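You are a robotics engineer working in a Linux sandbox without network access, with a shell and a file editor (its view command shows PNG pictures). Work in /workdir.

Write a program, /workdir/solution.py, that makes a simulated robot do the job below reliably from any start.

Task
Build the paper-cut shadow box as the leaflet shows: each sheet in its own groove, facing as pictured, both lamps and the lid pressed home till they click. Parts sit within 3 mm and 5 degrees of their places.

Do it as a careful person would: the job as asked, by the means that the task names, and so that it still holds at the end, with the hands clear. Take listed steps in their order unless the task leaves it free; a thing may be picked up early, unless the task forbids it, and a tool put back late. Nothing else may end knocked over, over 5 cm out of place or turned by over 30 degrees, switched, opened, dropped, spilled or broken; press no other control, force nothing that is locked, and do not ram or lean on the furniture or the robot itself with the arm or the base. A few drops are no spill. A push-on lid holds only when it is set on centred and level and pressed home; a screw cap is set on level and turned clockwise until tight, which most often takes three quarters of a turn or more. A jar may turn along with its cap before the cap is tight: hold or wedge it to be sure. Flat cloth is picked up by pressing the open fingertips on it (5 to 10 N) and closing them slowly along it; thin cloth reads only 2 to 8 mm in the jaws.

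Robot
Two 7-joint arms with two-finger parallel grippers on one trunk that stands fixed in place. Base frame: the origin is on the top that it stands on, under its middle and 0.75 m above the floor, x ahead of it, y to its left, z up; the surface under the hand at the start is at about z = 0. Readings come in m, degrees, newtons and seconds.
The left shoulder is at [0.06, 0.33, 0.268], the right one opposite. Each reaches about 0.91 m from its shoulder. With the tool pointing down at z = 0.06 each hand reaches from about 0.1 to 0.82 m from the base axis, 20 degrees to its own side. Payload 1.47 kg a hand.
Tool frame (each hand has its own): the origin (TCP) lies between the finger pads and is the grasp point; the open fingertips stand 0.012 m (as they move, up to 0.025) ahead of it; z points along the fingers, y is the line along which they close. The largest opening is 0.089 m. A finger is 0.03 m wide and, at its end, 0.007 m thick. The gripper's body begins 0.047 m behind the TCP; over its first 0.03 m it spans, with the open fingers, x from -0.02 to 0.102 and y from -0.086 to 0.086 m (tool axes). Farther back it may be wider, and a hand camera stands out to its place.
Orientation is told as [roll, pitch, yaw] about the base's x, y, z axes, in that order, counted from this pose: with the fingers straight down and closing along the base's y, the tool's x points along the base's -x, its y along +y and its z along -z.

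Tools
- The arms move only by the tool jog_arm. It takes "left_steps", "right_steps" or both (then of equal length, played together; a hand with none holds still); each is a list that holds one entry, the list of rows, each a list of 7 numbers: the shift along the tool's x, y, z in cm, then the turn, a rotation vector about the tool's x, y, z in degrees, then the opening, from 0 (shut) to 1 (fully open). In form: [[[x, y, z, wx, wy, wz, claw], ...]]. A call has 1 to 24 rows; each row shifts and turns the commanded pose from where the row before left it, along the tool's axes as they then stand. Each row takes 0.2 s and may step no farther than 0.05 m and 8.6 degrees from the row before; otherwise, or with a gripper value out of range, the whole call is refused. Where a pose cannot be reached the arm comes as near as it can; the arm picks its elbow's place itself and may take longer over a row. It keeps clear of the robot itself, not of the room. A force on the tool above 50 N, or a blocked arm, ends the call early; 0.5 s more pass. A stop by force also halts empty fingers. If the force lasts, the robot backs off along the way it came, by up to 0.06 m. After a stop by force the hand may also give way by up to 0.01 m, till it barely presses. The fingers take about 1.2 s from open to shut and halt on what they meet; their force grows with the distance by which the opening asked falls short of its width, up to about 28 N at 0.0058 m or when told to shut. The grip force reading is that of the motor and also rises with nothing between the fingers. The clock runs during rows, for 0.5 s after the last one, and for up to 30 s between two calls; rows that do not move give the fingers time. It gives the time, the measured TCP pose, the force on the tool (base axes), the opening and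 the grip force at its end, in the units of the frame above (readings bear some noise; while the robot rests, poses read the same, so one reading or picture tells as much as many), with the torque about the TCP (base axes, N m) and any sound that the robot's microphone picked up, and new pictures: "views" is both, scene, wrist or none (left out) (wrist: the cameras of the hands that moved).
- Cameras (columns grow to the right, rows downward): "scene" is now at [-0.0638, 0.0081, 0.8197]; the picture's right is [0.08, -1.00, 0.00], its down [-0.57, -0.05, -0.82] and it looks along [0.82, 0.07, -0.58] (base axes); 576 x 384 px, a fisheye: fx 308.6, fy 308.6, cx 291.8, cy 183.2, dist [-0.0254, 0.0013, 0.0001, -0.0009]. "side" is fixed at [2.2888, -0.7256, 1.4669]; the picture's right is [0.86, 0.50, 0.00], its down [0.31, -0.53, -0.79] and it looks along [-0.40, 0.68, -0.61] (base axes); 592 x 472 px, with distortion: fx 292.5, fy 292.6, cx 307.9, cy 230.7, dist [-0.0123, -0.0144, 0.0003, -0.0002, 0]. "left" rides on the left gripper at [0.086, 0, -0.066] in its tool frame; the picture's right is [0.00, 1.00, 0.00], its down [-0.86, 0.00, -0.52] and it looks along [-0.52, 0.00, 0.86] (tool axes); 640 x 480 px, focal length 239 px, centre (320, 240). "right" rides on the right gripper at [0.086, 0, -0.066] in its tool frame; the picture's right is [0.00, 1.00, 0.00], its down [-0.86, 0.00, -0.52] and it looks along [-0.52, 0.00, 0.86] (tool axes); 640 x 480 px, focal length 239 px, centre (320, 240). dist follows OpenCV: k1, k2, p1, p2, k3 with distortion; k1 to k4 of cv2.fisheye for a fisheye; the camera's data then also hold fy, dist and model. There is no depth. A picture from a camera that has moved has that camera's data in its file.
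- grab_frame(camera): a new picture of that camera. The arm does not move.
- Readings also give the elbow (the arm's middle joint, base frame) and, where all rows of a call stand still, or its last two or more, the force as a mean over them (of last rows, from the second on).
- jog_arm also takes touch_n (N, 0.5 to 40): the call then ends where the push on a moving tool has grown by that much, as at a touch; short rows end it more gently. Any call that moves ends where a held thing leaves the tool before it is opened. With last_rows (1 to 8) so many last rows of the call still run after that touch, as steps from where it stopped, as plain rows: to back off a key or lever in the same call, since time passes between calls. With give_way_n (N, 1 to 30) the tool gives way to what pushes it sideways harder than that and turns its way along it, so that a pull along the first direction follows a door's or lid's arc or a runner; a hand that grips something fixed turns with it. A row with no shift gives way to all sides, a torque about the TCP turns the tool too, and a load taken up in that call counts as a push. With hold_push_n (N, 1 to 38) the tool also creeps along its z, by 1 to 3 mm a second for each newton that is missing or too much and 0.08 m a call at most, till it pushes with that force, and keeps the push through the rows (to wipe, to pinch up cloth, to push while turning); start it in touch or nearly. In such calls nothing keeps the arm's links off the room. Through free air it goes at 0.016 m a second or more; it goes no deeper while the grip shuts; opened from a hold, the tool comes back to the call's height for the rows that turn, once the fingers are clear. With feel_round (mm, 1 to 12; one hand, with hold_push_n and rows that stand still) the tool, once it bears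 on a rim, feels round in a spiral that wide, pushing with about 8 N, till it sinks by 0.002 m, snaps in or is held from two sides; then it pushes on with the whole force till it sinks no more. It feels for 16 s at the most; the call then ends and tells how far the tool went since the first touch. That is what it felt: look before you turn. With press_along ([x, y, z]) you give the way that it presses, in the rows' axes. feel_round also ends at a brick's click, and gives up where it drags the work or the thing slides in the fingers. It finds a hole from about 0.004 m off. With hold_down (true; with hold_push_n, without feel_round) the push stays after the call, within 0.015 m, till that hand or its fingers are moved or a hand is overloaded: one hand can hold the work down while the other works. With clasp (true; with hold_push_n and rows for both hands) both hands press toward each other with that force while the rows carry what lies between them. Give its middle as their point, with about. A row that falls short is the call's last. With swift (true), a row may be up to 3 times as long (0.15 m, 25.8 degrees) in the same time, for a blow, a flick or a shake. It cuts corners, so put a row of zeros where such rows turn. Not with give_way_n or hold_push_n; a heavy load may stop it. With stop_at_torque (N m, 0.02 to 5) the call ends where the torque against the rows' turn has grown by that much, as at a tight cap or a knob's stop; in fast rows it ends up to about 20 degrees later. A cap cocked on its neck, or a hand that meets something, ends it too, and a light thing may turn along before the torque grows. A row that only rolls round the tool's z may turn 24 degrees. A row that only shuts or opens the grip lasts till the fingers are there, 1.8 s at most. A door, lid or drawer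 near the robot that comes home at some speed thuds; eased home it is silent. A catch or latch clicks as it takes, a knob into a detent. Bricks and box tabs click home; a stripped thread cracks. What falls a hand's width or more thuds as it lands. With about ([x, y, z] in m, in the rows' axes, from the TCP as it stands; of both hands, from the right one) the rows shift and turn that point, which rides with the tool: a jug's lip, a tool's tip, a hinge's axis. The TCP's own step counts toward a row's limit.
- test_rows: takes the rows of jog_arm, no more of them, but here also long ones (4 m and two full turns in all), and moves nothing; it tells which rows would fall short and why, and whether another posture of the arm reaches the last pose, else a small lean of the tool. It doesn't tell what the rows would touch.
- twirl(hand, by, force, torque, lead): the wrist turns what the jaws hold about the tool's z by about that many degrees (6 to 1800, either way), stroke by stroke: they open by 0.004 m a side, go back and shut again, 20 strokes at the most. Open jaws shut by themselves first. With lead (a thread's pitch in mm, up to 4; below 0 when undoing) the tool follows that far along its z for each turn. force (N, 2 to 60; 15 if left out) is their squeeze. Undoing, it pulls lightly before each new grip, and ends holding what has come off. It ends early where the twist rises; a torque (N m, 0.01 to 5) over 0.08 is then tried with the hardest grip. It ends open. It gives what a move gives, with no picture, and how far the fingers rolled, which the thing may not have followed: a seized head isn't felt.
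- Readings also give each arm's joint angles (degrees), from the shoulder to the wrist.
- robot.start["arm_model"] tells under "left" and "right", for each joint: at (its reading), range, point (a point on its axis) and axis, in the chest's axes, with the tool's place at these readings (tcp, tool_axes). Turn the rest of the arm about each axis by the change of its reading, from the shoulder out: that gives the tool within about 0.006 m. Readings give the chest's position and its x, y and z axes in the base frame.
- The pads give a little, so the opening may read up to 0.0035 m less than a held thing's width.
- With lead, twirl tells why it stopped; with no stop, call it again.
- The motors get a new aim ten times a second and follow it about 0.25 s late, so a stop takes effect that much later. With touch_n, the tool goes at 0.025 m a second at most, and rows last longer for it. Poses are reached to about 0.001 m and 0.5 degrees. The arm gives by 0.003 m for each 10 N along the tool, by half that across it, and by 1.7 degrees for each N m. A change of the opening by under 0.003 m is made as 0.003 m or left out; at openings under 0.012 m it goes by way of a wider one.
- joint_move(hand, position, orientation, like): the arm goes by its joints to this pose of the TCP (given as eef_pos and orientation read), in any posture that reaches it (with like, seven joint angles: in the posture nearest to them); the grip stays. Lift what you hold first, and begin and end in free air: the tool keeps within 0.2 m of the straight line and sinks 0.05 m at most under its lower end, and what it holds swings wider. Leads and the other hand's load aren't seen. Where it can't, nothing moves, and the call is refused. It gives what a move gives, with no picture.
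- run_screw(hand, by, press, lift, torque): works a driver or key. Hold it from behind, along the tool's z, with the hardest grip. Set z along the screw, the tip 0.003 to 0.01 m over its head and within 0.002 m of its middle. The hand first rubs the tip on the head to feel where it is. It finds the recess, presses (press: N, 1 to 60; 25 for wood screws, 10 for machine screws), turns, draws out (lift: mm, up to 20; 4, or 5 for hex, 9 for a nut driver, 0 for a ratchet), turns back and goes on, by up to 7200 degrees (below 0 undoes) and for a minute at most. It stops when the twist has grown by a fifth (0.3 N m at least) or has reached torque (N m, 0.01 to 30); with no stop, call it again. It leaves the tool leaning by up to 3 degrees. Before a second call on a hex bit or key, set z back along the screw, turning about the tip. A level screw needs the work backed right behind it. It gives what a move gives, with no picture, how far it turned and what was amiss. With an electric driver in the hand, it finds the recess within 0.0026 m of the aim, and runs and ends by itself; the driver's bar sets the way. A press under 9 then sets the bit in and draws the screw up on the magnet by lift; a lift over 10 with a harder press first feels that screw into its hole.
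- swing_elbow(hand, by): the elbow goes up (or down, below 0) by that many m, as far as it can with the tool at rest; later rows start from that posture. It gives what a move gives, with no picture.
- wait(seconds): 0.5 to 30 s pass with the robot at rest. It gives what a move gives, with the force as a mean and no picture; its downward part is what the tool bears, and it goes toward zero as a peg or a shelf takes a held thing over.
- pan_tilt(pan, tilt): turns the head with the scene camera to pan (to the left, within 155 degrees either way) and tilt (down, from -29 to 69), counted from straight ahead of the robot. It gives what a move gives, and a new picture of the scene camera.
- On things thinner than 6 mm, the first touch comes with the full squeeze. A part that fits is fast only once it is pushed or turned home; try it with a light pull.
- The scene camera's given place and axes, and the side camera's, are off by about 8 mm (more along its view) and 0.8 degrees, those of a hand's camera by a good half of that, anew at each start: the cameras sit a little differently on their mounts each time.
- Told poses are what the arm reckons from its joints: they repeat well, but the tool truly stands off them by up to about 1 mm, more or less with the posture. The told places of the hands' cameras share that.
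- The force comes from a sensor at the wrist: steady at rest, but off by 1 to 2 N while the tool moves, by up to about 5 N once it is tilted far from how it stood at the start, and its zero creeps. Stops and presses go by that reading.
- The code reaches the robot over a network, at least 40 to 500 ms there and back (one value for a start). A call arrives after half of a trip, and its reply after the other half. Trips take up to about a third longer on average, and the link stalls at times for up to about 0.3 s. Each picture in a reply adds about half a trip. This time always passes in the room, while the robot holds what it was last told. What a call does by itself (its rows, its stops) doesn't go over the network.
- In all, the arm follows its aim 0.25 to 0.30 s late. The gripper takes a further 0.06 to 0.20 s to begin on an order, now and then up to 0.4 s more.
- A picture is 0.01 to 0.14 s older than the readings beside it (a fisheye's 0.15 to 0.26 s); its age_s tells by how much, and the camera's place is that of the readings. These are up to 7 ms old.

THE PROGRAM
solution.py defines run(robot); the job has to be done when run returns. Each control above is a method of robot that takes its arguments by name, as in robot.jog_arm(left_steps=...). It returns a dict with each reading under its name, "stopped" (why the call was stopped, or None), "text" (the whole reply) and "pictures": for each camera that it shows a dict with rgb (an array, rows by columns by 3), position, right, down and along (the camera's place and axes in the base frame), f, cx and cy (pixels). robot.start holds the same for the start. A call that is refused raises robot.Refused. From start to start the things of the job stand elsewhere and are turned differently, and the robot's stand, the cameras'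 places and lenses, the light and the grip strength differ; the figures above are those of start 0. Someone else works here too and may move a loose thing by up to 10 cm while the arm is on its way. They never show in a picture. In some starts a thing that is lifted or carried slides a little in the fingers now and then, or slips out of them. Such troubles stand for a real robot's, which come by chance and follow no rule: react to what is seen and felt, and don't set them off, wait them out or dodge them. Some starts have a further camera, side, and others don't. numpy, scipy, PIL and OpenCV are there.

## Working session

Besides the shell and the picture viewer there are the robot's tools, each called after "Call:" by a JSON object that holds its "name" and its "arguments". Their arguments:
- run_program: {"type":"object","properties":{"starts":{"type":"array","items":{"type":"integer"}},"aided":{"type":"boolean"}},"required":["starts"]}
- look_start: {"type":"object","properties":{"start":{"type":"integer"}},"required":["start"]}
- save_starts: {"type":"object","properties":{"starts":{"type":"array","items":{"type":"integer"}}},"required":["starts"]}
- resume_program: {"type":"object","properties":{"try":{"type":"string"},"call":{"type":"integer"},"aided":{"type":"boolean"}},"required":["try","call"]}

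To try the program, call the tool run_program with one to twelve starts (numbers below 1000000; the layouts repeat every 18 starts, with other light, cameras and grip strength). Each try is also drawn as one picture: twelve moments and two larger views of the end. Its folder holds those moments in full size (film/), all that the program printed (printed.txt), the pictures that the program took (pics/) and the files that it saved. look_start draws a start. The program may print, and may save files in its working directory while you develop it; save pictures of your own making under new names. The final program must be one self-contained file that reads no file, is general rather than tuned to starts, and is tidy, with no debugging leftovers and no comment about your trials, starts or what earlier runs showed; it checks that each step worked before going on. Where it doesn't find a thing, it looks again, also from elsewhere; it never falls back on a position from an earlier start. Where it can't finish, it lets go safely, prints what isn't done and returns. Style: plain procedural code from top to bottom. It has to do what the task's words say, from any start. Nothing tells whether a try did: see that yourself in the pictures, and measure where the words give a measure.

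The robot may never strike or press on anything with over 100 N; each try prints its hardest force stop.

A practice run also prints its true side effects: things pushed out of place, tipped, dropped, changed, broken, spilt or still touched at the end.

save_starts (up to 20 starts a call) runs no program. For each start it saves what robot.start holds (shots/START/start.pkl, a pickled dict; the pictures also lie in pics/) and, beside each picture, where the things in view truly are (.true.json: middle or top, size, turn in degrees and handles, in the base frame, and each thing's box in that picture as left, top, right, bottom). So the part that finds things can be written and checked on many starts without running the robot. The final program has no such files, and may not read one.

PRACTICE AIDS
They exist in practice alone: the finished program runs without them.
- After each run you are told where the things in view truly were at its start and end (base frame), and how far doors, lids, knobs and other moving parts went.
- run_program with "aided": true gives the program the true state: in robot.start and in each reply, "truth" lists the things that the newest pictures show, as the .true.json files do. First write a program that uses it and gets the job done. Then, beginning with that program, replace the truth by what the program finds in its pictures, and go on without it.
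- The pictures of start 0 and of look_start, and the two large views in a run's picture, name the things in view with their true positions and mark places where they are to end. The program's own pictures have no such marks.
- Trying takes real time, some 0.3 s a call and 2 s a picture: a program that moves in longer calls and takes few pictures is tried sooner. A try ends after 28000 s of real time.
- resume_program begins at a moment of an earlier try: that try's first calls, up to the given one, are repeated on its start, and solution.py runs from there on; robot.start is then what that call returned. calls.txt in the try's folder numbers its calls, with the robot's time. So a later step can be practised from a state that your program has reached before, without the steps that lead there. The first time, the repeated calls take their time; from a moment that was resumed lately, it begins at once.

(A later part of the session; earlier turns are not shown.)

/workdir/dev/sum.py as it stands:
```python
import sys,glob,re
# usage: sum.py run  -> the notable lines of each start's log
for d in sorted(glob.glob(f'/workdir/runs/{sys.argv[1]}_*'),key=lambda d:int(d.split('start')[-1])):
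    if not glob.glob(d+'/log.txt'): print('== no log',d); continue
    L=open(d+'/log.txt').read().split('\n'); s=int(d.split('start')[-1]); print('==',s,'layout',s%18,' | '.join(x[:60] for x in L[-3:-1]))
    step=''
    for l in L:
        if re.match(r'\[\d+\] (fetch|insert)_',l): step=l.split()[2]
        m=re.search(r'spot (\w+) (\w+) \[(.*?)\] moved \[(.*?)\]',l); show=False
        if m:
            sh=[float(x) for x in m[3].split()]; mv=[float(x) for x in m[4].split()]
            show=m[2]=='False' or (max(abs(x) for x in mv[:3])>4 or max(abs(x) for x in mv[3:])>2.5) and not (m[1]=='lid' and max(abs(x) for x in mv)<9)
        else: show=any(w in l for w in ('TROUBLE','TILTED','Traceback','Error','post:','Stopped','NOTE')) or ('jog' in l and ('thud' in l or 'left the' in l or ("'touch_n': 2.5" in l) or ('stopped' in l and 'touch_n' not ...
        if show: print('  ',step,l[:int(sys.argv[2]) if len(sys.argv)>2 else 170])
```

Call:
{"name": "run_program", "arguments": {"starts": [135,136,137,138,139,140,141,149]}}

```text
start 135: the program ran to its end; ended at 431 s after 256 calls; force stops 0; side effects: none; picture: runs/043_start135/film.png
truly, at the start (base frame, m): grooved frame middle [0.51, 0.051, 0.074], turned 93.0 degrees; gold-edged pane middle [0.559, -0.187, 0.067], turned 93.0 degrees; black fir cutout middle [0.469, -0.192, 0.067], turned 93.0 degrees; blue boat cutout middle [0.649, -0.182, 0.067], turned 93.0 degrees; green hill cutout middle [0.424, -0.195, 0.067], turned 93.0 degrees; purple mountain cutout middle [0.604, -0.184, 0.067], turned 93.0 degrees; orange sunset cutout middle [0.514, -0.19, 0.067], turned 93.0 degrees; white diffuser middle [0.379, -0.197, 0.067], turned 93.0 degrees; battery lamp middle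 [0.379, 0.233, 0.061], turned 93.0 degrees; battery lamp middle [0.374, 0.323, 0.061], turned 93.0 degrees; oak lid middle [0.546, 0.288, 0.031], turned 93.0 degrees; leaflet middle [0.178, -0.014, 0.133], turned 86.0 degrees; shadow box board middle [0.5, 0.05, 0.021], turned 93.0 degrees
truly, at the end (base frame, m): grooved frame middle [0.51, 0.05, 0.074], turned 93.0 degrees; gold-edged pane middle [0.567, 0.053, 0.079], turned 93.0 degrees; black fir cutout middle [0.555, 0.052, 0.079], turned 93.0 degrees; blue boat cutout middle [0.542, 0.052, 0.079], turned 93.0 degrees; green hill cutout middle [0.529, 0.051, 0.079], turned 93.0 degrees; purple mountain cutout middle [0.516, 0.05, 0.079], turned 93.0 degrees; orange sunset cutout middle [0.503, 0.049, 0.079], turned 93.0 degrees; white diffuser middle [0.49, 0.05, 0.079], turned 93.0 degrees; battery lamp middle [0.468, 0.012, 0.073], turned 93.0 degrees; battery lamp middle [0.464, 0.084, 0.073], turned 93.0 degrees; oak lid middle [0.51, 0.05, 0.147], turned 93.0 degrees
The shadow box is built.

start 136: the program ran to its end; ended at 460 s after 267 calls; force stops 0; side effects: none; picture: runs/043_start136/film.png
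truly, at the start (base frame, m): grooved frame middle [0.56, 0.051, 0.074], turned 93.0 degrees; gold-edged pane middle [0.609, -0.187, 0.067], turned 93.0 degrees; black fir cutout middle [0.519, -0.192, 0.067], turned 93.0 degrees; blue boat cutout middle [0.699, -0.182, 0.067], turned 93.0 degrees; green hill cutout middle [0.474, -0.195, 0.067], turned 93.0 degrees; purple mountain cutout middle [0.654, -0.184, 0.067], turned 93.0 degrees; orange sunset cutout middle [0.564, -0.19, 0.067], turned 93.0 degrees; white diffuser middle [0.429, -0.197, 0.067], turned 93.0 degrees; battery lamp middle [0.429, 0.233, 0.061], turned 93.0 degrees; battery lamp middle [0.424, 0.323, 0.061], turned 93.0 degrees; oak lid middle [0.614, 0.257, 0.031], turned 20.0 degrees; red t-shirt middle [0.581, -0.719, 0.032], its own corners (two of the hem, then the upper outer ends) [[0.66, -0.71, 0.001], [0.589, -0.722, 0.001], [0.526, -0.623, 0.001], [0.64, -0.792, 0.001]], the middle of its top edge [0.496, -0.701, 0.005], 20% lying open; tied bouquet middle [0.087, -0.622, 0.221], turned 90.0 degrees; leaflet middle [0.207, -0.002, 0.133], turned 97.0 degrees; shadow box board middle [0.55, 0.05, 0.021], turned 93.0 degrees; glass jar middle [0.103, -0.615, 0.079], turned 90.0 degrees
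truly, at the end (base frame, m): grooved frame middle [0.561, 0.05, 0.074], turned 93.0 degrees; gold-edged pane middle [0.618, 0.053, 0.079], turned 93.0 degrees; black fir cutout middle [0.606, 0.053, 0.079], turned 93.0 degrees; blue boat cutout middle [0.593, 0.051, 0.079], turned 93.0 degrees; green hill cutout middle [0.58, 0.051, 0.079], turned 93.0 degrees; purple mountain cutout middle [0.567, 0.051, 0.079], turned 93.0 degrees; orange sunset cutout middle [0.554, 0.05, 0.079], turned 93.0 degrees; white diffuser middle [0.541, 0.048, 0.079], turned 93.0 degrees; battery lamp middle [0.515, 0.084, 0.073], turned 94.0 degrees; oak lid middle [0.56, 0.05, 0.148], turned -87.0 degrees
The green hill: it did not enter its groove.
The shadow box is built.

start 137: the program ran to its end; ended at 453 s after 254 calls; force stops 0; side effects: none; picture: runs/043_start137/film.png
truly, at the start (base frame, m): grooved frame middle [0.56, -0.049, 0.074], turned 93.0 degrees; gold-edged pane middle [0.609, -0.287, 0.067], turned 93.0 degrees; black fir cutout middle [0.519, -0.292, 0.067], turned 93.0 degrees; blue boat cutout middle [0.699, -0.282, 0.067], turned 93.0 degrees; green hill cutout middle [0.474, -0.295, 0.067], turned 93.0 degrees; purple mountain cutout middle [0.654, -0.284, 0.067], turned 93.0 degrees; orange sunset cutout middle [0.564, -0.289, 0.067], turned 93.0 degrees; white diffuser middle [0.429, -0.297, 0.067], turned 93.0 degrees; battery lamp middle [0.429, 0.134, 0.061], turned 93.0 degrees; battery lamp middle [0.424, 0.223, 0.061], turned 93.0 degrees; oak lid middle [0.648, 0.222, 0.031], turned -76.0 degrees; leaflet middle [0.211, 0.021, 0.133], turned 98.0 degrees; shadow box board middle [0.55, -0.05, 0.021],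 turned 93.0 degrees
truly, at the end (base frame, m): grooved frame middle [0.56, -0.05, 0.074], turned 93.0 degrees; gold-edged pane middle [0.618, -0.046, 0.079], turned 93.0 degrees; black fir cutout middle [0.605, -0.046, 0.079], turned 93.0 degrees; blue boat cutout middle [0.592, -0.047, 0.079], turned 93.0 degrees; green hill cutout middle [0.58, -0.048, 0.079], turned 93.0 degrees; purple mountain cutout middle [0.567, -0.048, 0.079], turned 93.0 degrees; orange sunset cutout middle [0.554, -0.049, 0.079], turned 93.0 degrees; white diffuser middle [0.541, -0.05, 0.079], turned 93.0 degrees; battery lamp middle [0.514, -0.016, 0.073], turned 93.0 degrees; oak lid middle [0.56, -0.05, 0.148], turned -87.0 degrees; shadow box board middle [0.55, -0.05, 0.021], turned 93.0 degrees
The shadow box is built.

start 138: the program ran to its end; ended at 437 s after 255 calls; force stops 0; side effects: none; picture: runs/043_start138/film.png
truly, at the start (base frame, m): grooved frame middle [0.56, 0.051, 0.074], turned 93.0 degrees; gold-edged pane middle [0.609, -0.187, 0.067], turned 93.0 degrees; black fir cutout middle [0.519, -0.192, 0.067], turned 93.0 degrees; blue boat cutout middle [0.699, -0.182, 0.067], turned 93.0 degrees; green hill cutout middle [0.474, -0.195, 0.067], turned 93.0 degrees; purple mountain cutout middle [0.654, -0.184, 0.067], turned 93.0 degrees; orange sunset cutout middle [0.564, -0.19, 0.067], turned 93.0 degrees; white diffuser middle [0.429, -0.197, 0.067], turned 93.0 degrees; battery lamp middle [0.429, 0.233, 0.061], turned 93.0 degrees; battery lamp middle [0.424, 0.323, 0.061], turned 93.0 degrees; oak lid middle [0.572, 0.303, 0.031], turned -37.0 degrees; tied bouquet middle [0.087, -0.622, 0.221], turned 90.0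 degrees; shadow box board middle [0.55, 0.05, 0.021], turned 93.0 degrees; leaflet middle [0.242, -0.035, 0.133], turned 93.0 degrees; glass jar middle [0.103, -0.615, 0.079], turned 90.0 degrees; red t-shirt middle [0.581, -0.719, 0.032], its own corners (two of the hem, then the upper outer ends) [[0.66, -0.71, 0.001], [0.589, -0.722, 0.001], [0.526, -0.623, 0.001], [0.64, -0.792, 0.001]], the middle of its top edge [0.496, -0.701, 0.005], 20% lying open
truly, at the end (base frame, m): grooved frame middle [0.56, 0.051, 0.074], turned 93.0 degrees; gold-edged pane middle [0.618, 0.054, 0.079], turned 93.0 degrees; black fir cutout middle [0.605, 0.054, 0.079], turned 93.0 degrees; blue boat cutout middle [0.593, 0.053, 0.079], turned 93.0 degrees; green hill cutout middle [0.579, 0.051, 0.079], turned 93.0 degrees; purple mountain cutout middle [0.567, 0.05, 0.079], turned 93.0 degrees; orange sunset cutout middle [0.553, 0.05, 0.079], turned 93.0 degrees; white diffuser middle [0.54, 0.05, 0.079], turned 93.0 degrees; oak lid middle [0.56, 0.051, 0.148], turned -87.0 degrees
The shadow box is built.

start 139: the program ran to its end; ended at 465 s after 254 calls; force stops 0; side effects: none; picture: runs/043_start139/film.png
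truly, at the start (base frame, m): grooved frame middle [0.61, 0.051, 0.074], turned 93.0 degrees; gold-edged pane middle [0.659, -0.187, 0.067], turned 93.0 degrees; black fir cutout middle [0.569, -0.192, 0.067], turned 93.0 degrees; blue boat cutout middle [0.749, -0.182, 0.067], turned 93.0 degrees; green hill cutout middle [0.524, -0.195, 0.067], turned 93.0 degrees; purple mountain cutout middle [0.704, -0.184, 0.067], turned 93.0 degrees; orange sunset cutout middle [0.614, -0.19, 0.067], turned 93.0 degrees; white diffuser middle [0.479, -0.197, 0.067], turned 93.0 degrees; battery lamp middle [0.479, 0.233, 0.061], turned 93.0 degrees; battery lamp middle [0.474, 0.323, 0.061], turned 93.0 degrees; oak lid middle [0.703, 0.333, 0.03], turned -78.0 degrees; leaflet middle [0.286, 0.089, 0.133], turned 89.0 degrees; tied bouquet middle [0.137, -0.622, 0.221], turned 90.0 degrees; shadow box board middle [0.6, 0.05, 0.021], turned 93.0 degrees
truly, at the end (base frame, m): grooved frame middle [0.611, 0.05, 0.074], turned 93.0 degrees; gold-edged pane middle [0.669, 0.054, 0.079], turned 93.0 degrees; black fir cutout middle [0.656, 0.053, 0.079], turned 93.0 degrees; blue boat cutout middle [0.643, 0.052, 0.079], turned 94.0 degrees; green hill cutout middle [0.63, 0.051, 0.079], turned 94.0 degrees; purple mountain cutout middle [0.617, 0.051, 0.079], turned 94.0 degrees; orange sunset cutout middle [0.605, 0.049, 0.079], turned 93.0 degrees; white diffuser middle [0.592, 0.048, 0.079], turned 93.0 degrees; battery lamp middle [0.569, 0.012, 0.073], turned 93.0 degrees; battery lamp middle [0.565, 0.083, 0.073], turned 94.0 degrees; oak lid middle [0.612, 0.05, 0.148], turned -87.0 degrees; tied bouquet middle [0.137, -0.622, 0.221], turned 90.0 degrees; leaflet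 middle [0.286, 0.089, 0.133], turned 89.0 degrees
The shadow box is built.

start 140: the program ran to its end; ended at 437 s after 258 calls; force stops 0; side effects: none; picture: runs/043_start140/film.png
truly, at the start (base frame, m): grooved frame middle [0.51, -0.049, 0.074], turned 93.0 degrees; gold-edged pane middle [0.559, -0.287, 0.067], turned 93.0 degrees; black fir cutout middle [0.469, -0.292, 0.067], turned 93.0 degrees; blue boat cutout middle [0.649, -0.282, 0.067], turned 93.0 degrees; green hill cutout middle [0.424, -0.295, 0.067], turned 93.0 degrees; purple mountain cutout middle [0.604, -0.284, 0.067], turned 93.0 degrees; orange sunset cutout middle [0.514, -0.29, 0.067], turned 93.0 degrees; white diffuser middle [0.379, -0.297, 0.067], turned 93.0 degrees; battery lamp middle [0.379, 0.133, 0.061], turned 93.0 degrees; battery lamp middle [0.374, 0.223, 0.061], turned 93.0 degrees; oak lid middle [0.579, 0.191, 0.031], turned -47.0 degrees; leaflet middle [0.186, 0.041, 0.133], turned 97.0 degrees; shadow box board middle [0.5, -0.05, 0.021], turned 93.0 degrees
truly, at the end (base frame, m): grooved frame middle [0.51, -0.05, 0.074], turned 93.0 degrees; gold-edged pane middle [0.568, -0.048, 0.079], turned 93.0 degrees; black fir cutout middle [0.555, -0.047, 0.079], turned 93.0 degrees; blue boat cutout middle [0.542, -0.049, 0.079], turned 93.0 degrees; green hill cutout middle [0.529, -0.05, 0.079], turned 93.0 degrees; purple mountain cutout middle [0.516, -0.051, 0.079], turned 93.0 degrees; orange sunset cutout middle [0.503, -0.051, 0.079], turned 93.0 degrees; white diffuser middle [0.49, -0.05, 0.079], turned 93.0 degrees; battery lamp middle [0.468, -0.088, 0.073], turned 93.0 degrees; battery lamp middle [0.464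, -0.016, 0.073], turned 93.0 degrees; oak lid middle [0.51, -0.05, 0.148], turned -87.0 degrees; shadow box board middle [0.5, -0.05, 0.021], turned 93.0 degrees
The shadow box is built.

start 141: the program ran to its end; ended at 467 s after 259 calls; force stops 0; side effects: none; picture: runs/043_start141/film.png
truly, at the start (base frame, m): grooved frame middle [0.51, 0.001, 0.074], turned 93.0 degrees; gold-edged pane middle [0.559, -0.237, 0.067], turned 93.0 degrees; black fir cutout middle [0.469, -0.242, 0.067], turned 93.0 degrees; blue boat cutout middle [0.649, -0.232, 0.067], turned 93.0 degrees; green hill cutout middle [0.424, -0.245, 0.067], turned 93.0 degrees; purple mountain cutout middle [0.604, -0.234, 0.067], turned 93.0 degrees; orange sunset cutout middle [0.514, -0.24, 0.067], turned 93.0 degrees; white diffuser middle [0.379, -0.247, 0.067], turned 93.0 degrees; battery lamp middle [0.379, 0.183, 0.061], turned 93.0 degrees; battery lamp middle [0.374, 0.273, 0.061], turned 93.0 degrees; oak lid middle [0.513, 0.254, 0.031], turned 103.0 degrees; tied bouquet middle [0.037, -0.672, 0.221], turned 90.0 degrees; leaflet middle [0.193, -0.025, 0.133], turned 91.0 degrees; shadow box board middle [0.5, 0.0, 0.021], turned 93.0 degrees; glass jar middle [0.053, -0.665, 0.079], turned 90.0 degrees; red t-shirt middle [0.531, -0.769, 0.032], its own corners (two of the hem, then the upper outer ends) [[0.61, -0.76, 0.001], [0.539, -0.772, 0.001], [0.476, -0.673, 0.001], [0.59, -0.842, 0.001]], the middle of its top edge [0.446, -0.751, 0.005], 20% lying open
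truly, at the end (base frame, m): grooved frame middle [0.511, 0.0, 0.074], turned 93.0 degrees; gold-edged pane middle [0.569, 0.004, 0.079], turned 93.0 degrees; black fir cutout middle [0.556, 0.003, 0.079], turned 93.0 degrees; blue boat cutout middle [0.543, 0.002, 0.079], turned 93.0 degrees; green hill cutout middle [0.53, 0.001, 0.079], turned 93.0 degrees; purple mountain cutout middle [0.517, 0.001, 0.079], turned 93.0 degrees; orange sunset cutout middle [0.504, 0.001, 0.079], turned 93.0 degrees; white diffuser middle [0.491, -0.001, 0.079], turned 93.0 degrees; battery lamp middle [0.469, -0.038, 0.073], turned 93.0 degrees; battery lamp middle [0.465, 0.033, 0.073], turned 93.0 degrees; oak lid middle [0.511, 0.0, 0.148], turned 94.0 degrees
The shadow box is built.

start 149: the program ran to its end; ended at 746 s after 358 calls; force stops 0; side effects: none; picture: runs/043_start149/film.png
truly, at the start (base frame, m): grooved frame middle [0.691, -0.095, 0.074], turned 102.0 degrees; gold-edged pane middle [0.709, -0.337, 0.067], turned 93.0 degrees; black fir cutout middle [0.619, -0.342, 0.067], turned 93.0 degrees; blue boat cutout middle [0.799, -0.332, 0.067], turned 93.0 degrees; green hill cutout middle [0.574, -0.345, 0.067], turned 93.0 degrees; purple mountain cutout middle [0.754, -0.334, 0.067], turned 93.0 degrees; orange sunset cutout middle [0.664, -0.34, 0.067], turned 93.0 degrees; white diffuser middle [0.529, -0.347, 0.067], turned 93.0 degrees; battery lamp middle [0.56, 0.146, 0.023], turned 138.0 degrees; battery lamp middle [0.521, 0.19, 0.063], turned 91.0 degrees; oak lid middle [0.706, 0.155, 0.031], turned 163.0 degrees; tied bouquet middle [0.187, -0.772, 0.221], turned 90.0 degrees; leaflet middle [0.353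, 0.0, 0.039], turned -172.0 degrees; glass jar middle [0.203, -0.765, 0.079], turned 90.0 degrees; shadow box board middle [0.65, -0.1, 0.021], turned 93.0 degrees
truly, at the end (base frame, m): grooved frame middle [0.655, -0.026, 0.074], turned 93.0 degrees; gold-edged pane middle [0.713, -0.024, 0.079], turned 93.0 degrees; black fir cutout middle [0.7, -0.023, 0.079], turned 93.0 degrees; blue boat cutout middle [0.688, -0.025, 0.079], turned 93.0 degrees; green hill cutout middle [0.675, -0.026, 0.079], turned 93.0 degrees; purple mountain cutout middle [0.661, -0.026, 0.079], turned 93.0 degrees; orange sunset cutout middle [0.649, -0.027, 0.079], turned 93.0 degrees; white diffuser middle [0.636, -0.027, 0.079], turned 93.0 degrees; battery lamp middle [0.609, 0.008, 0.073], turned -64.0 degrees; battery lamp middle [0.613, -0.064, 0.073], turned 92.0 degrees; oak lid middle [0.655, -0.026, 0.147], turned 93.0 degrees; shadow box board middle [0.65, -0.1, 0.021], turned 93.0 degrees
The purple mountain: the purple mountain is not where it was.
The shadow box is built.
```

View /workdir/runs/043_start149/film.png

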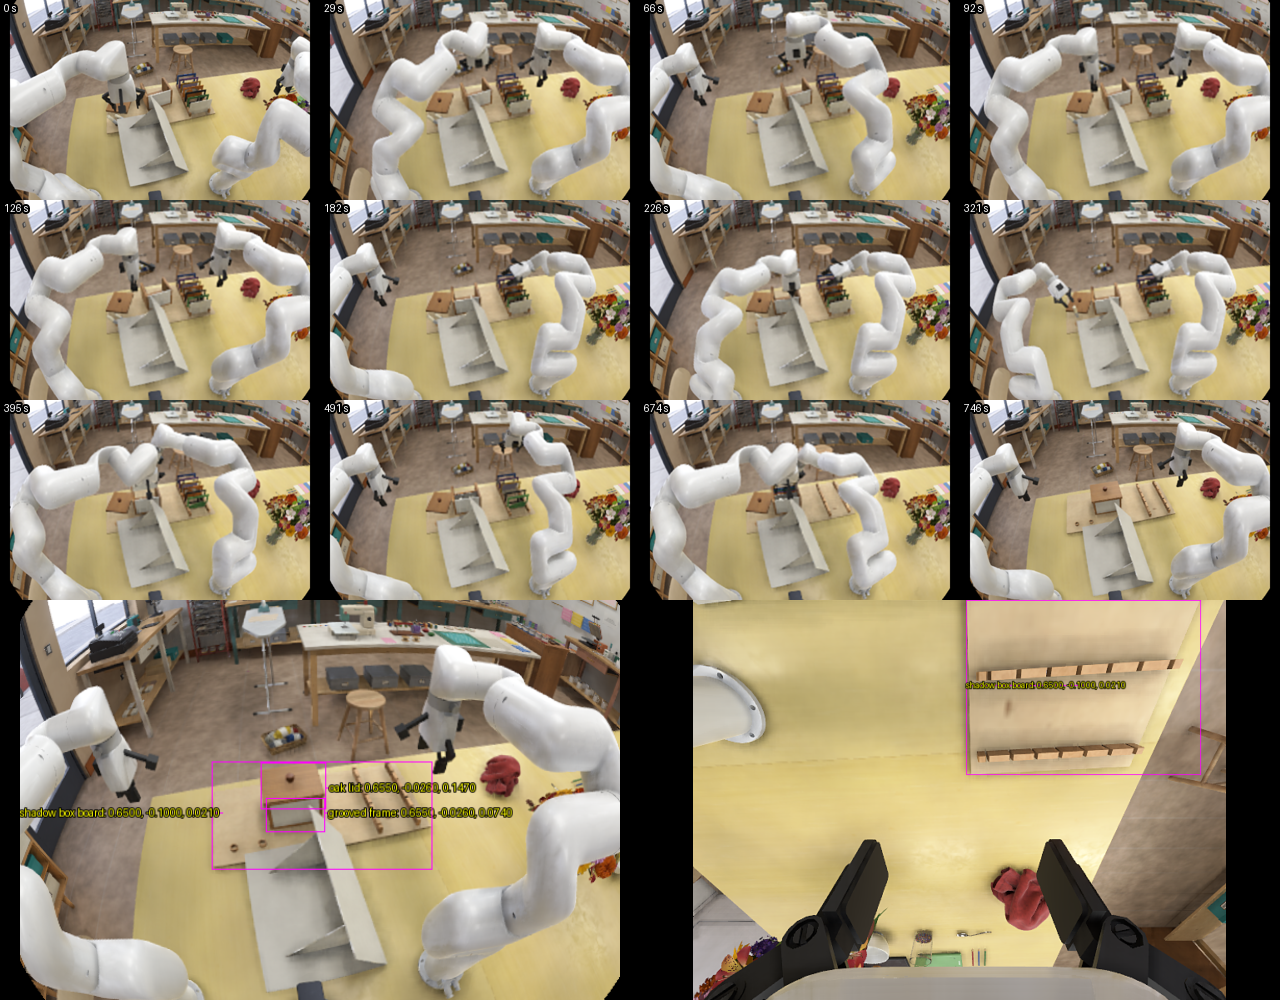

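```bash
cd /workdir; for s in 135 136 137 138 139 140 141 149; do echo "== $s"; cat runs/043_start$s/printed.txt | head -30; done; ls runs | grep -E "start(5|23|41|59|113|131)$"
```

```text
== 135
The shadow box is built.
== 136
The green hill: it did not enter its groove.
The shadow box is built.
== 137
The shadow box is built.
== 138
The shadow box is built.
== 139
The shadow box is built.
== 140
The shadow box is built.
== 141
The shadow box is built.
== 149
The purple mountain: the purple mountain is not where it was.
The shadow box is built.
026_start113
027_start23
027_start5
028_start23
028_start5
029_start23
029_start5
033_start5
034_start131
039_start5
040_start5
```

```bash
cd /workdir; grep -n "def " solution.py | wc -l; grep -n "def make_room" -A48 solution.py; cat runs/043_start149/calls.txt | head -80
```

```text
138
1472:def make_room(name):
1473-    """Moves a standing sheet that is near a fallen one to a farther slot. Tells whether there was one."""
1474-    def distance(pose):
1475-        return abs(apply(inv(pose) @ S.things[name], (0, 0, SHEET_HEIGHT / 2))[0])
1476-
1477-    standing = [other for other in SHEETS if other != name and in_rack(other)]
1478-    for other in sorted(standing, key=lambda other: distance(S.things[other]))[:2]:
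1479-        slots = [slot for slot in free_slots(other) if distance(slot) > distance(S.things[other]) + 30]
1480-        with suppress(Wedged):
1481-            stand_up("right", other, sheet_ways(other), sorted(slots, key=distance, reverse=True), 2.6,
1482-                     [np.array((0, 0, 60))])
1483-            return True
1484-    return False
1485-
1486-
1487-def in_rack(name):
1488-    misses = [untwist(inv(slot) @ S.things[name]) for slot in rack_slots()]
1489-    return any((abs(miss) < (8, 45, 8, 5, 6, 8)).all() for miss in misses)
1490-
1491-
1492-def sheet_grasp(name):
1493-    """The TCP in a sheet's axes, leaning no more than the arm needs to reach the groove."""
1494-    for lean in (25, 30, 35, 40, 45):
1495-        grasp = edge_grasp(0, 0, lean)
1496-        if spare_reach("right", S.things["frame"] @ raised(HOMES[name], FRAME_TOP) @ grasp) > 12:
1497-            break
1498-    return grasp
1499-
1500-
1501-def fetch_sheet(name):
1502-    hand, grasp = "right", sheet_grasp(name)
1503-    for _ in range(6):
1504-        if in_rack(name):
1505-            break
1506-        try:
1507-            stand_sheet(name)
1508-        except Wedged:
1509-            if not make_room(name):
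1510-                stand_sheet(name, steep=True)
1511-        find_again(hand, name)
1512-    if not in_rack(name):
1513-        raise Trouble("it does not stay upright in the rack")
1514-    set_fingers(hand, 20)
1515-    go_over(hand, within_reach(hand, raised(S.things[name] @ shift(-35, 0, 0) @ grasp, 55)), 220)
1516-    watch_from("left")
1517-    spot(look(hand), name, SLOTTED, spread(S.things[name], 20, 0, 3))
1518-    tip = apply(S.things[name] @ grasp, (0, 0, FINGERTIP))
1519-    pose = within_reach(hand, S.things[name] @ grasp, tip, 6, S.things[name][:3, 1])
1520-    travel(hand, within_reach(hand, raised(pose, 30), spare=3))
1 1.7 s jog_arm
2 7.0 s joint_move
3 8.4 s jog_arm
4 10.8 s jog_arm
5 11.8 s jog_arm
6 15.4 s jog_arm
7 16.4 s jog_arm
8 19.6 s jog_arm
9 20.6 s jog_arm
10 24.5 s jog_arm
11 25.6 s jog_arm
12 28.7 s jog_arm
13 29.7 s jog_arm
14 33.6 s jog_arm
15 34.6 s jog_arm
16 36.4 s jog_arm
17 39.8 s joint_move
18 41.2 s jog_arm
19 42.2 s jog_arm
20 45.4 s jog_arm
21 49.1 s jog_arm
22 50.1 s jog_arm
23 53.5 s jog_arm
24 54.5 s jog_arm
25 58.5 s jog_arm
26 59.5 s jog_arm
27 62.8 s jog_arm
28 63.8 s jog_arm
29 65.7 s jog_arm
30 68.6 s joint_move
31 70.0 s jog_arm
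32 71.0 s jog_arm
33 74.0 s jog_arm
34 75.0 s jog_arm
35 79.2 s jog_arm
36 80.2 s jog_arm
37 83.9 s jog_arm
38 86.1 s jog_arm
39 87.1 s jog_arm
40 91.0 s jog_arm
41 92.0 s jog_arm
42 96.6 s jog_arm
43 98.3 s jog_arm
44 102.1 s jog_arm
45 103.1 s jog_arm
46 111.5 s jog_arm
47 112.7 s jog_arm
48 118.5 s joint_move
49 119.9 s jog_arm
50 120.9 s jog_arm
51 124.6 s jog_arm
52 125.6 s jog_arm
53 129.4 s jog_arm
54 130.4 s jog_arm
55 134.1 s jog_arm
56 135.1 s jog_arm
57 143.4 s jog_arm
58 148.2 s joint_move
59 149.6 s jog_arm
60 151.4 s jog_arm
61 155.6 s jog_arm
62 156.6 s jog_arm
63 158.5 s jog_arm
64 161.5 s jog_arm
65 163.1 s jog_arm
66 164.3 s jog_arm
67 168.5 s jog_arm
68 169.9 s jog_arm
69 171.1 s jog_arm
70 172.1 s jog_arm
71 174.2 s jog_arm
72 177.8 s joint_move
73 179.6 s jog_arm
74 181.6 s jog_arm
75 183.4 s jog_arm
76 187.4 s jog_arm
77 188.4 s jog_arm
78 189.5 s jog_arm
79 191.7 s jog_arm
80 193.3 s jog_arm
```

```bash
cd /workdir; ls runs/043_start149 runs/034_start131 runs/033_start5 | head -60; cat dev/sum2.sh
```

```text
runs/033_start5:
calls.txt
film
film.png
log.txt
pics
printed.txt
solution.py
v001.pkl
v001l.png
v002.pkl
v002l.png
v003.pkl
v003l.png
v004.pkl
v004l.png
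v005.pkl
v005l.png
v006.pkl
v006l.png
v007.pkl
v007l.png
v008.pkl
v008r.png
v009.pkl
v009r.png
v010.pkl
v010r.png
v011.pkl
v011r.png
v012.pkl
v012r.png
v013.pkl
v013r.png
v014.pkl
v014l.png
v015.pkl
v015l.png
v016.pkl
v016l.png
v017.pkl
v017l.png
v018.pkl
v018l.png
v019.pkl
v019r.png
v020.pkl
v020r.png
v021.pkl
v021l.png
v022.pkl
v022l.png
v023.pkl
v023l.png
v024.pkl
v024l.png
v025.pkl
v025l.png
v026.pkl
v026l.png
#!/bin/bash
# compact summary of recoveries
python dev/sum.py $1 200 | grep -v "TROUBLE in fetch_sheet\|spot .* True\|swing \|TROUBLE in stand_up : the fingers cannot" | sed -E 's/ in frame axes//; s/ v([0-9]+) .*/ v\1/; s/NOTE //; s/ +/ /g; s/\. / /g; s/\.\]/]/g; s/^ ?[a-z]+ \[/[/' | awk '{k=$0; gsub(/^\[[0-9]+\]|v[0-9]+.*/,"",k); if(!(k in s) || /^==/ || /plan/){print}; s[k]=1; if(/^==/) delete s}' | cut -c1-${2:-110}
```

```bash
cd /workdir; sed -n 1,330p solution.py
```

```text
"""Builds the paper-cut shadow box: two lamps, seven sheets, then the lid.

Each thing is a small edge model that is fitted to the pictures of the hand cameras. The left
hand sets the lamps and the lid, the right hand the sheets, and the idle hand's camera watches.
Lengths are in mm, angles in degrees, and poses are 4 x 4 matrices in the base frame.
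"""
from contextlib import suppress
from itertools import product
from types import SimpleNamespace

import cv2
import numpy as np
from numpy.linalg import inv, norm
from scipy.optimize import linear_sum_assignment
from scipy.spatial.transform import Rotation

# The leaflet's sheets, from the lamps to the front: colour, and the window's outline as seen
# from the front (to the right of the middle, and above the lower edge).
SHEETS = {
    "white diffuser": ((215, 215, 210), []),
    "orange sunset": ((205, 115, 45), [
        (-60, 50), (13, 50), (6, 58), (3, 69), (8, 82), (16, 88), (24, 90), (33, 88), (41, 81),
        (45, 69), (43, 59), (37, 50), (60, 50), (60, 95), (-14, 95), (-17, 87), (-25, 85),
        (-34, 78), (-43, 81), (-52, 76), (-60, 78)]),
    "purple mountain": ((110, 80, 135), [
        (-60, 64), (-39, 76), (-14, 55), (10, 66), (25, 54), (50, 71), (60, 65), (60, 95),
        (-60, 95)]),
    "green hill": ((75, 130, 70), [
        (-60, 38), (-35, 46), (-15, 48), (5, 46), (35, 36), (50, 32), (60, 32), (60, 95),
        (-60, 95)]),
    "blue boat": ((45, 85, 140), [
        (-60, 26), (0, 25), (-3, 33), (14, 33), (14, 63), (33, 35), (33, 27), (60, 25), (60, 95),
        (-60, 95)]),
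    "black fir": ((40, 40, 42), [
        (-60, 20), (-47, 75), (-33, 20), (-24, 52), (-17, 20), (-17, 12), (30, 16), (60, 14),
        (60, 95), (-60, 95)]),
    "gold pane": ((185, 145, 45), [(-62, 10), (62, 10), (62, 100), (-62, 100)]),
}
SYMMETRIC = ("white diffuser", "gold pane")
LAMPS = ("first lamp", "second lamp")
HANDS = ("left", "right")
OTHER = {"left": "right", "right": "left"}

# The frame's axes: x to its open front, y across it, z up from its foot.
FRAME_TOP, FRAME_FLOOR = 124, 12
GROOVES = [-20 + 13 * i for i in range(7)]
SOCKETS = [(-44, -36), (-44, 36)]
SOCKET_TOP = 24
SLOTS = [45 * i for i in range(-3, 4)]
RAIL_TOP, BOARD = 30, 12
SHEET_HEIGHT, LAMP_HEIGHT, LID_HEIGHT, LID_SKIRT = 110, 98, 39, 8
CORNERS = [(-72, 0), (72, 0), (72, SHEET_HEIGHT), (-72, SHEET_HEIGHT)]

FULL_OPENING = 88.7
FINGERTIP = 25  # how far the shut fingers stand ahead of the TCP
CAMERA = (86.3, 0, -66.5)
ALOFT = 145  # this far over its groove, even a sheet that has slid in the fingers clears the frame
HIGH = 330  # with the TCP this high, the fingers are clear of all that stands on the table

S = SimpleNamespace()  # what the program knows; filled in by begin()


class Trouble(Exception):
    """A step did not work."""


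class Blocked(Exception):
    """An arm cannot go where it should."""


class Wedged(Trouble):
    """The fingers cannot get at a thing where it lies."""


class Lost(Trouble):
    """A thing is not where it was."""

    def __init__(self, name):
        super().__init__(f"the {name} is not where it was")
        self.name = name


# ---------------------------------------------------------------- poses

def shift(*xyz):
    pose = np.eye(4)
    pose[:3, 3] = np.ravel(xyz)
    return pose


def turn(*rotation_vector):
    pose = np.eye(4)
    pose[:3, :3] = Rotation.from_rotvec(np.radians(np.ravel(rotation_vector))).as_matrix()
    return pose


def turned_to(axes):
    return turn(Rotation.from_matrix(np.transpose(axes)).as_rotvec(degrees=True))


def twist(six):
    return shift(six[:3]) @ turn(six[3:])


def untwist(pose):
    return np.r_[pose[:3, 3], Rotation.from_matrix(pose[:3, :3]).as_rotvec(degrees=True)]


def apply(pose, points):
    return np.asarray(points) @ pose[:3, :3].T + pose[:3, 3]


def heading(pose):
    return np.degrees(np.arctan2(pose[1, 0], pose[0, 0]))


def slant(pose):
    return np.degrees(np.arccos(np.clip(pose[2, 2], -1, 1)))


def level(pose):
    return shift(pose[:3, 3]) @ turn(0, 0, heading(pose))


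def raised(pose, by):
    return shift(0, 0, by) @ pose


def wrap(angle, period=360):
    return (angle + period / 2) % period - period / 2


def tool(yaw, lean=0):
    """A downward tool, turned by yaw, with its tip swung toward its camera's side by lean."""
    return turn(0, 0, yaw) @ turn(0, 180 + lean, 0)


# ---------------------------------------------------------------- models

def line(a, b, fine=False, step=5):
    """Edge samples, one a row: point, tangent, and whether it is a fine detail."""
    a, b = np.array(a, float), np.array(b, float)
    count = max(2, round(norm(b - a) / step))
    points = a + np.outer((np.arange(count) + 0.5) / count, b - a)
    return np.c_[points, np.tile((b - a) / norm(b - a), (count, 1)), np.full(count, fine)]


def ring(x, y, z, radius, fine=False):
    angle = np.linspace(0, 2 * np.pi, 32, endpoint=False)
    c, s, zero = np.cos(angle), np.sin(angle), np.zeros(32)
    return np.c_[x + radius * c, y + radius * s, z + zero, -s, c, zero, zero + fine]


def box(xs, ys, zs):
    return np.sort([xs, ys, zs]).T


def model(edges=(), boxes=(), rods=(), arcs=(), rim=None):
    """rods (radius, from, to) and arcs (radius, z, near side?) lie round the z axis."""
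    return SimpleNamespace(edges=np.vstack([np.zeros((0, 7)), *edges]), rods=rods, arcs=arcs,
                           boxes=np.array(boxes, float), rim=rim)


def frame_model():
    top, floor = FRAME_TOP, FRAME_FLOOR
    edges = [line((x, -73, z), (x, 73, z))
             for x, z in ((-70, top), (-64, top), (-64, floor), (70, floor), (-70, 0), (70, 0))]
    boxes = [box((-70, -64), (-73, 73), (0, top)), box((-70, 70), (-85, 85), (0, floor))]
    ribs = zip([-30] + [x + 1.75 for x in GROOVES], [x - 1.75 for x in GROOVES] + [70])
    for back, front in ribs:
        for s in (-1, 1):
            boxes.append(box((back, front), (68 * s, 73 * s), (0, top - 3)))
            edges.append(line((back + 2, 68 * s, top), (front - 2, 68 * s, top), True))
            for x, inward in ((back, 2), (front, -2)):
                edges.append(line((x + inward, 68 * s, top), (x + inward, 73 * s, top), True))
                edges.append(line((x, 68 * s, floor + 4), (x, 68 * s, top - 6), True, 14))
    for s in (-1, 1):
        boxes.append(box((-70, 70), (73 * s, 85 * s), (0, top)))
        edges += [line((-70, y * s, z), (70, y * s, z)) for y, z in ((85, top), (73, top), (85, 0))]
        edges += [line((x, 73 * s, floor), (x, 73 * s, top), step=8) for x in (-70, -64)]
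        for x in (-70, 70):
            edges.append(line((x, 73 * s, top), (x, 85 * s, top), step=3))
            edges.append(line((x, 85 * s, 0), (x, 85 * s, top), step=8))
    for x, y in SOCKETS:
        edges += [ring(x, y, SOCKET_TOP, 13.1, True), ring(x, y, SOCKET_TOP, 8.3, True)]
    return model(edges, boxes)


def rack_model(filled):
    edges, boxes = [], []
    for back, front in zip(SLOTS, SLOTS[1:]):
        for s in (-1, 1):
            boxes.append(box((back + 2, front - 2), (60 * s, 72 * s), (0, RAIL_TOP)))
            edges += [line((back + 4, y * s, z), (front - 4, y * s, z), step=8)
                      for y in (60, 72) for z in (0, RAIL_TOP)]
            edges += [line((x, 60 * s, RAIL_TOP), (x, 72 * s, RAIL_TOP))
                      for x in (back + 3.8, front - 3.8)]
    for x in SLOTS if filled else []:
        boxes.append(box((x - 1.3, x + 1.3), (-72, 72), (0, SHEET_HEIGHT)))
        for side in (x - 1.3, x + 1.3):
            edges.append(line((side, -72, SHEET_HEIGHT), (side, 72, SHEET_HEIGHT), step=10))
        for y in (-72, 72):
            edges.append(line((x, y, RAIL_TOP), (x, y, SHEET_HEIGHT), step=12))
    return model(edges, boxes)


def sheet_model(window):
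    """x is across the sheet, z up from its lower edge; the rim runs with the card on its left."""
    rim = []
    for corners in (CORNERS, window[::-1]):
        rim += [line((0, *a), (0, *b), step=4) for a, b in zip(corners, corners[1:] + corners[:1])]
    return model(boxes=[box((-1.3, 1.3), (-72, 72), (0, SHEET_HEIGHT))], rim=np.vstack(rim))


def sheet_points(name):
    """Points on a sheet's card, and points in its window."""
    points = np.array([(0, y, z) for y in np.linspace(-67, 67, 23) for z in np.linspace(5, 105, 18)])
    window = np.float32(SHEETS[name][1] or [(0, -50)])
    inside = np.array([cv2.pointPolygonTest(window, point[1:], True) for point in points])
    return points[inside < -2], points[inside > 2]


def lid_model():
    corners = [(-75.7, -90.8), (75.7, -90.8), (75.7, 90.8), (-75.7, 90.8)]
    edges = [line((*corners[i - 1], z), (*corners[i], z), z == 0) for i in range(4) for z in (0, 14)]
    boxes = [box((-75.7, 75.7), (-90.8, 90.8), (0, 14)), box((-7, 7), (-7, 7), (14, 36))]
    return model(edges, boxes, rods=[(13, 20, 36)], arcs=[(12.4, 37.5, False)])


def lamp_model():
    return model(boxes=[box((-7.3, 7.3), (-7.3, 7.3), (15, 95))],
                 rods=[(11, 15, 49), (10.55, 53, 94)],
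                 arcs=[(7.6, 0.9, True), (10.7, 50.5, True), (8.8, 97.6, False)])


def hand_boxes(opening):
    """The gripper in the tool's axes; the first box is its camera."""
    half = opening / 2
    tip = FINGERTIP - 13 * (opening / FULL_OPENING) ** 2.5
    boxes = [box((0, 102), (-22, 22), (-110, -58)), box((-22, 22), (-48, 48), (-80, -47)),
             box((-42, 42), (-48, 48), (-250, -72))]
    for s in (-1, 1):
        for depth, thick, near, far in ((15, 7, 0, 17), (16, 11, 17, 37), (18, 18, 37, 50)):
            boxes.append(box((-depth, depth), (s * half, s * (half + thick)), (tip - far, tip - near)))
        boxes.append(box((-19, 19), (s * half * 0.6, s * (36 + half * 0.8)), (-60, tip - 50)))
    return np.array(boxes)


MODELS = {"frame": frame_model(), "rack": rack_model(False), "filled rack": rack_model(True),
          "lid": lid_model(), **{name: lamp_model() for name in LAMPS},
          **{name: sheet_model(window) for name, (_, window) in SHEETS.items()}}

# In the rack's axes: the room that the leaning leaflet may take, and the board on its table with
# the corner beside the robot, where tall things may stand.
LEAFLET = shift(-190, 0, -BOARD) @ turn(0, -36, 0), [box((-250, 0), (-70, 560), (0, 335))]
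GROUND = np.eye(4), [box((-165, 165), (-110, 590), (-200, 0)), box((-900, 900), (-900, 1200), (-200, -BOARD)),
                     box((-900, -290), (-900, -240), (-BOARD, 480))]

# Where each part belongs in the frame's axes, in the leaflet's order.
HOMES = {**{name: shift(*socket, FRAME_FLOOR) for name, socket in zip(LAMPS, SOCKETS)},
         **{name: shift(x, 0, FRAME_FLOOR) for name, x in zip(SHEETS, GROOVES)},
         "lid": shift(0, 0, FRAME_TOP - LID_SKIRT)}


def outline(name, eye):
    """The edge samples that a thing shows to an eye at that place of the thing's own axes."""
    shape = MODELS[name]
    parts = [shape.edges]
    away = max(norm(eye[:2]), 15)
    toward = eye[:2] / away
    for radius, low, high in shape.rods:
        for s in (-1, 1):
            k = radius / away
            x, y = radius * (k * toward + s * np.sqrt(1 - k * k) * toward[::-1] * (-1, 1))
            parts.append(line((x, y, low), (x, y, high), step=3))
    for radius, z, near in shape.arcs:
        arc = ring(0, 0, z, radius)
        facing = arc[:, :2] @ toward / radius
        parts.append(arc[facing > 0.35] if near else arc[facing < -0.1])
    if shape.rim is not None and abs(eye[0]) < 0.08 * norm(eye - (0, 0, 55)):
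        # seen edge-on, a sheet shows only the edge that is turned to the eye
        a, b = min(zip(CORNERS, CORNERS[1:] + CORNERS[:1]), key=lambda side: norm(np.mean(side, 0) - eye[1:]))
        parts += [line((x, *a), (x, *b), step=10) for x in (-1.3, 1.3)]
    elif shape.rim is not None:
        ray = eye - shape.rim[:, :3]
        # how many pixels wide the sheet's cut edge looks; below zero where it is turned away
        wide = 620 * (np.cross(shape.rim[:, 3:6], (1, 0, 0)) * ray).sum(1) / (ray * ray).sum(1)
        for x in (-1.3, 1.3):
            facing = (eye[0] - x) * x > 0
            shown = (wide < 0) | (wide > 2.5) if facing else wide > 0
            parts.append(shape.rim[shown] + (x, 0, 0, 0, 0, 0, 0))
    return np.vstack(parts)


def bodies_of(things, but=None):
    return [(pose, MODELS[name].boxes) for name, pose in things.items() if name != but]


def surroundings(*parts):
    return [(level(S.things["rack"]) @ pose, boxes) for pose, boxes in parts]


def depth_in(points, bodies):
    """How deep each point lies in the bodies, each a pose with boxes; below zero if outside."""
    depth = np.full(points.shape[:-1], -np.inf)
    for pose, boxes in bodies:
        own = apply(inv(pose), points)
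        for low, high in boxes:
            depth = np.maximum(depth, np.minimum(own - low, high - own).min(-1))
    return depth


def hidden(eye, points, bodies):
    """Which points lie behind one of the bodies, each a pose with boxes."""
    blocked = np.zeros(len(points), bool)
    for pose, boxes in bodies:
        origin = apply(inv(pose), eye)
        pace = (1 / ((points - eye) @ pose[:3, :3] + 1e-9)).T.astype(np.float32)
        enter, leave = 0, 1
        for axis in range(3):
            low = np.outer(np.float32(boxes[:, 0, axis] + 0.4 - origin[axis]), pace[axis])
            high = np.outer(np.float32(boxes[:, 1, axis] - 0.4 - origin[axis]), pace[axis])
            enter = np.maximum(enter, np.minimum(low, high))
            leave = np.minimum(leave, np.maximum(low, high))
        blocked |= (enter < leave).any(0)
    return blocked


# ---------------------------------------------------------------- moving
```

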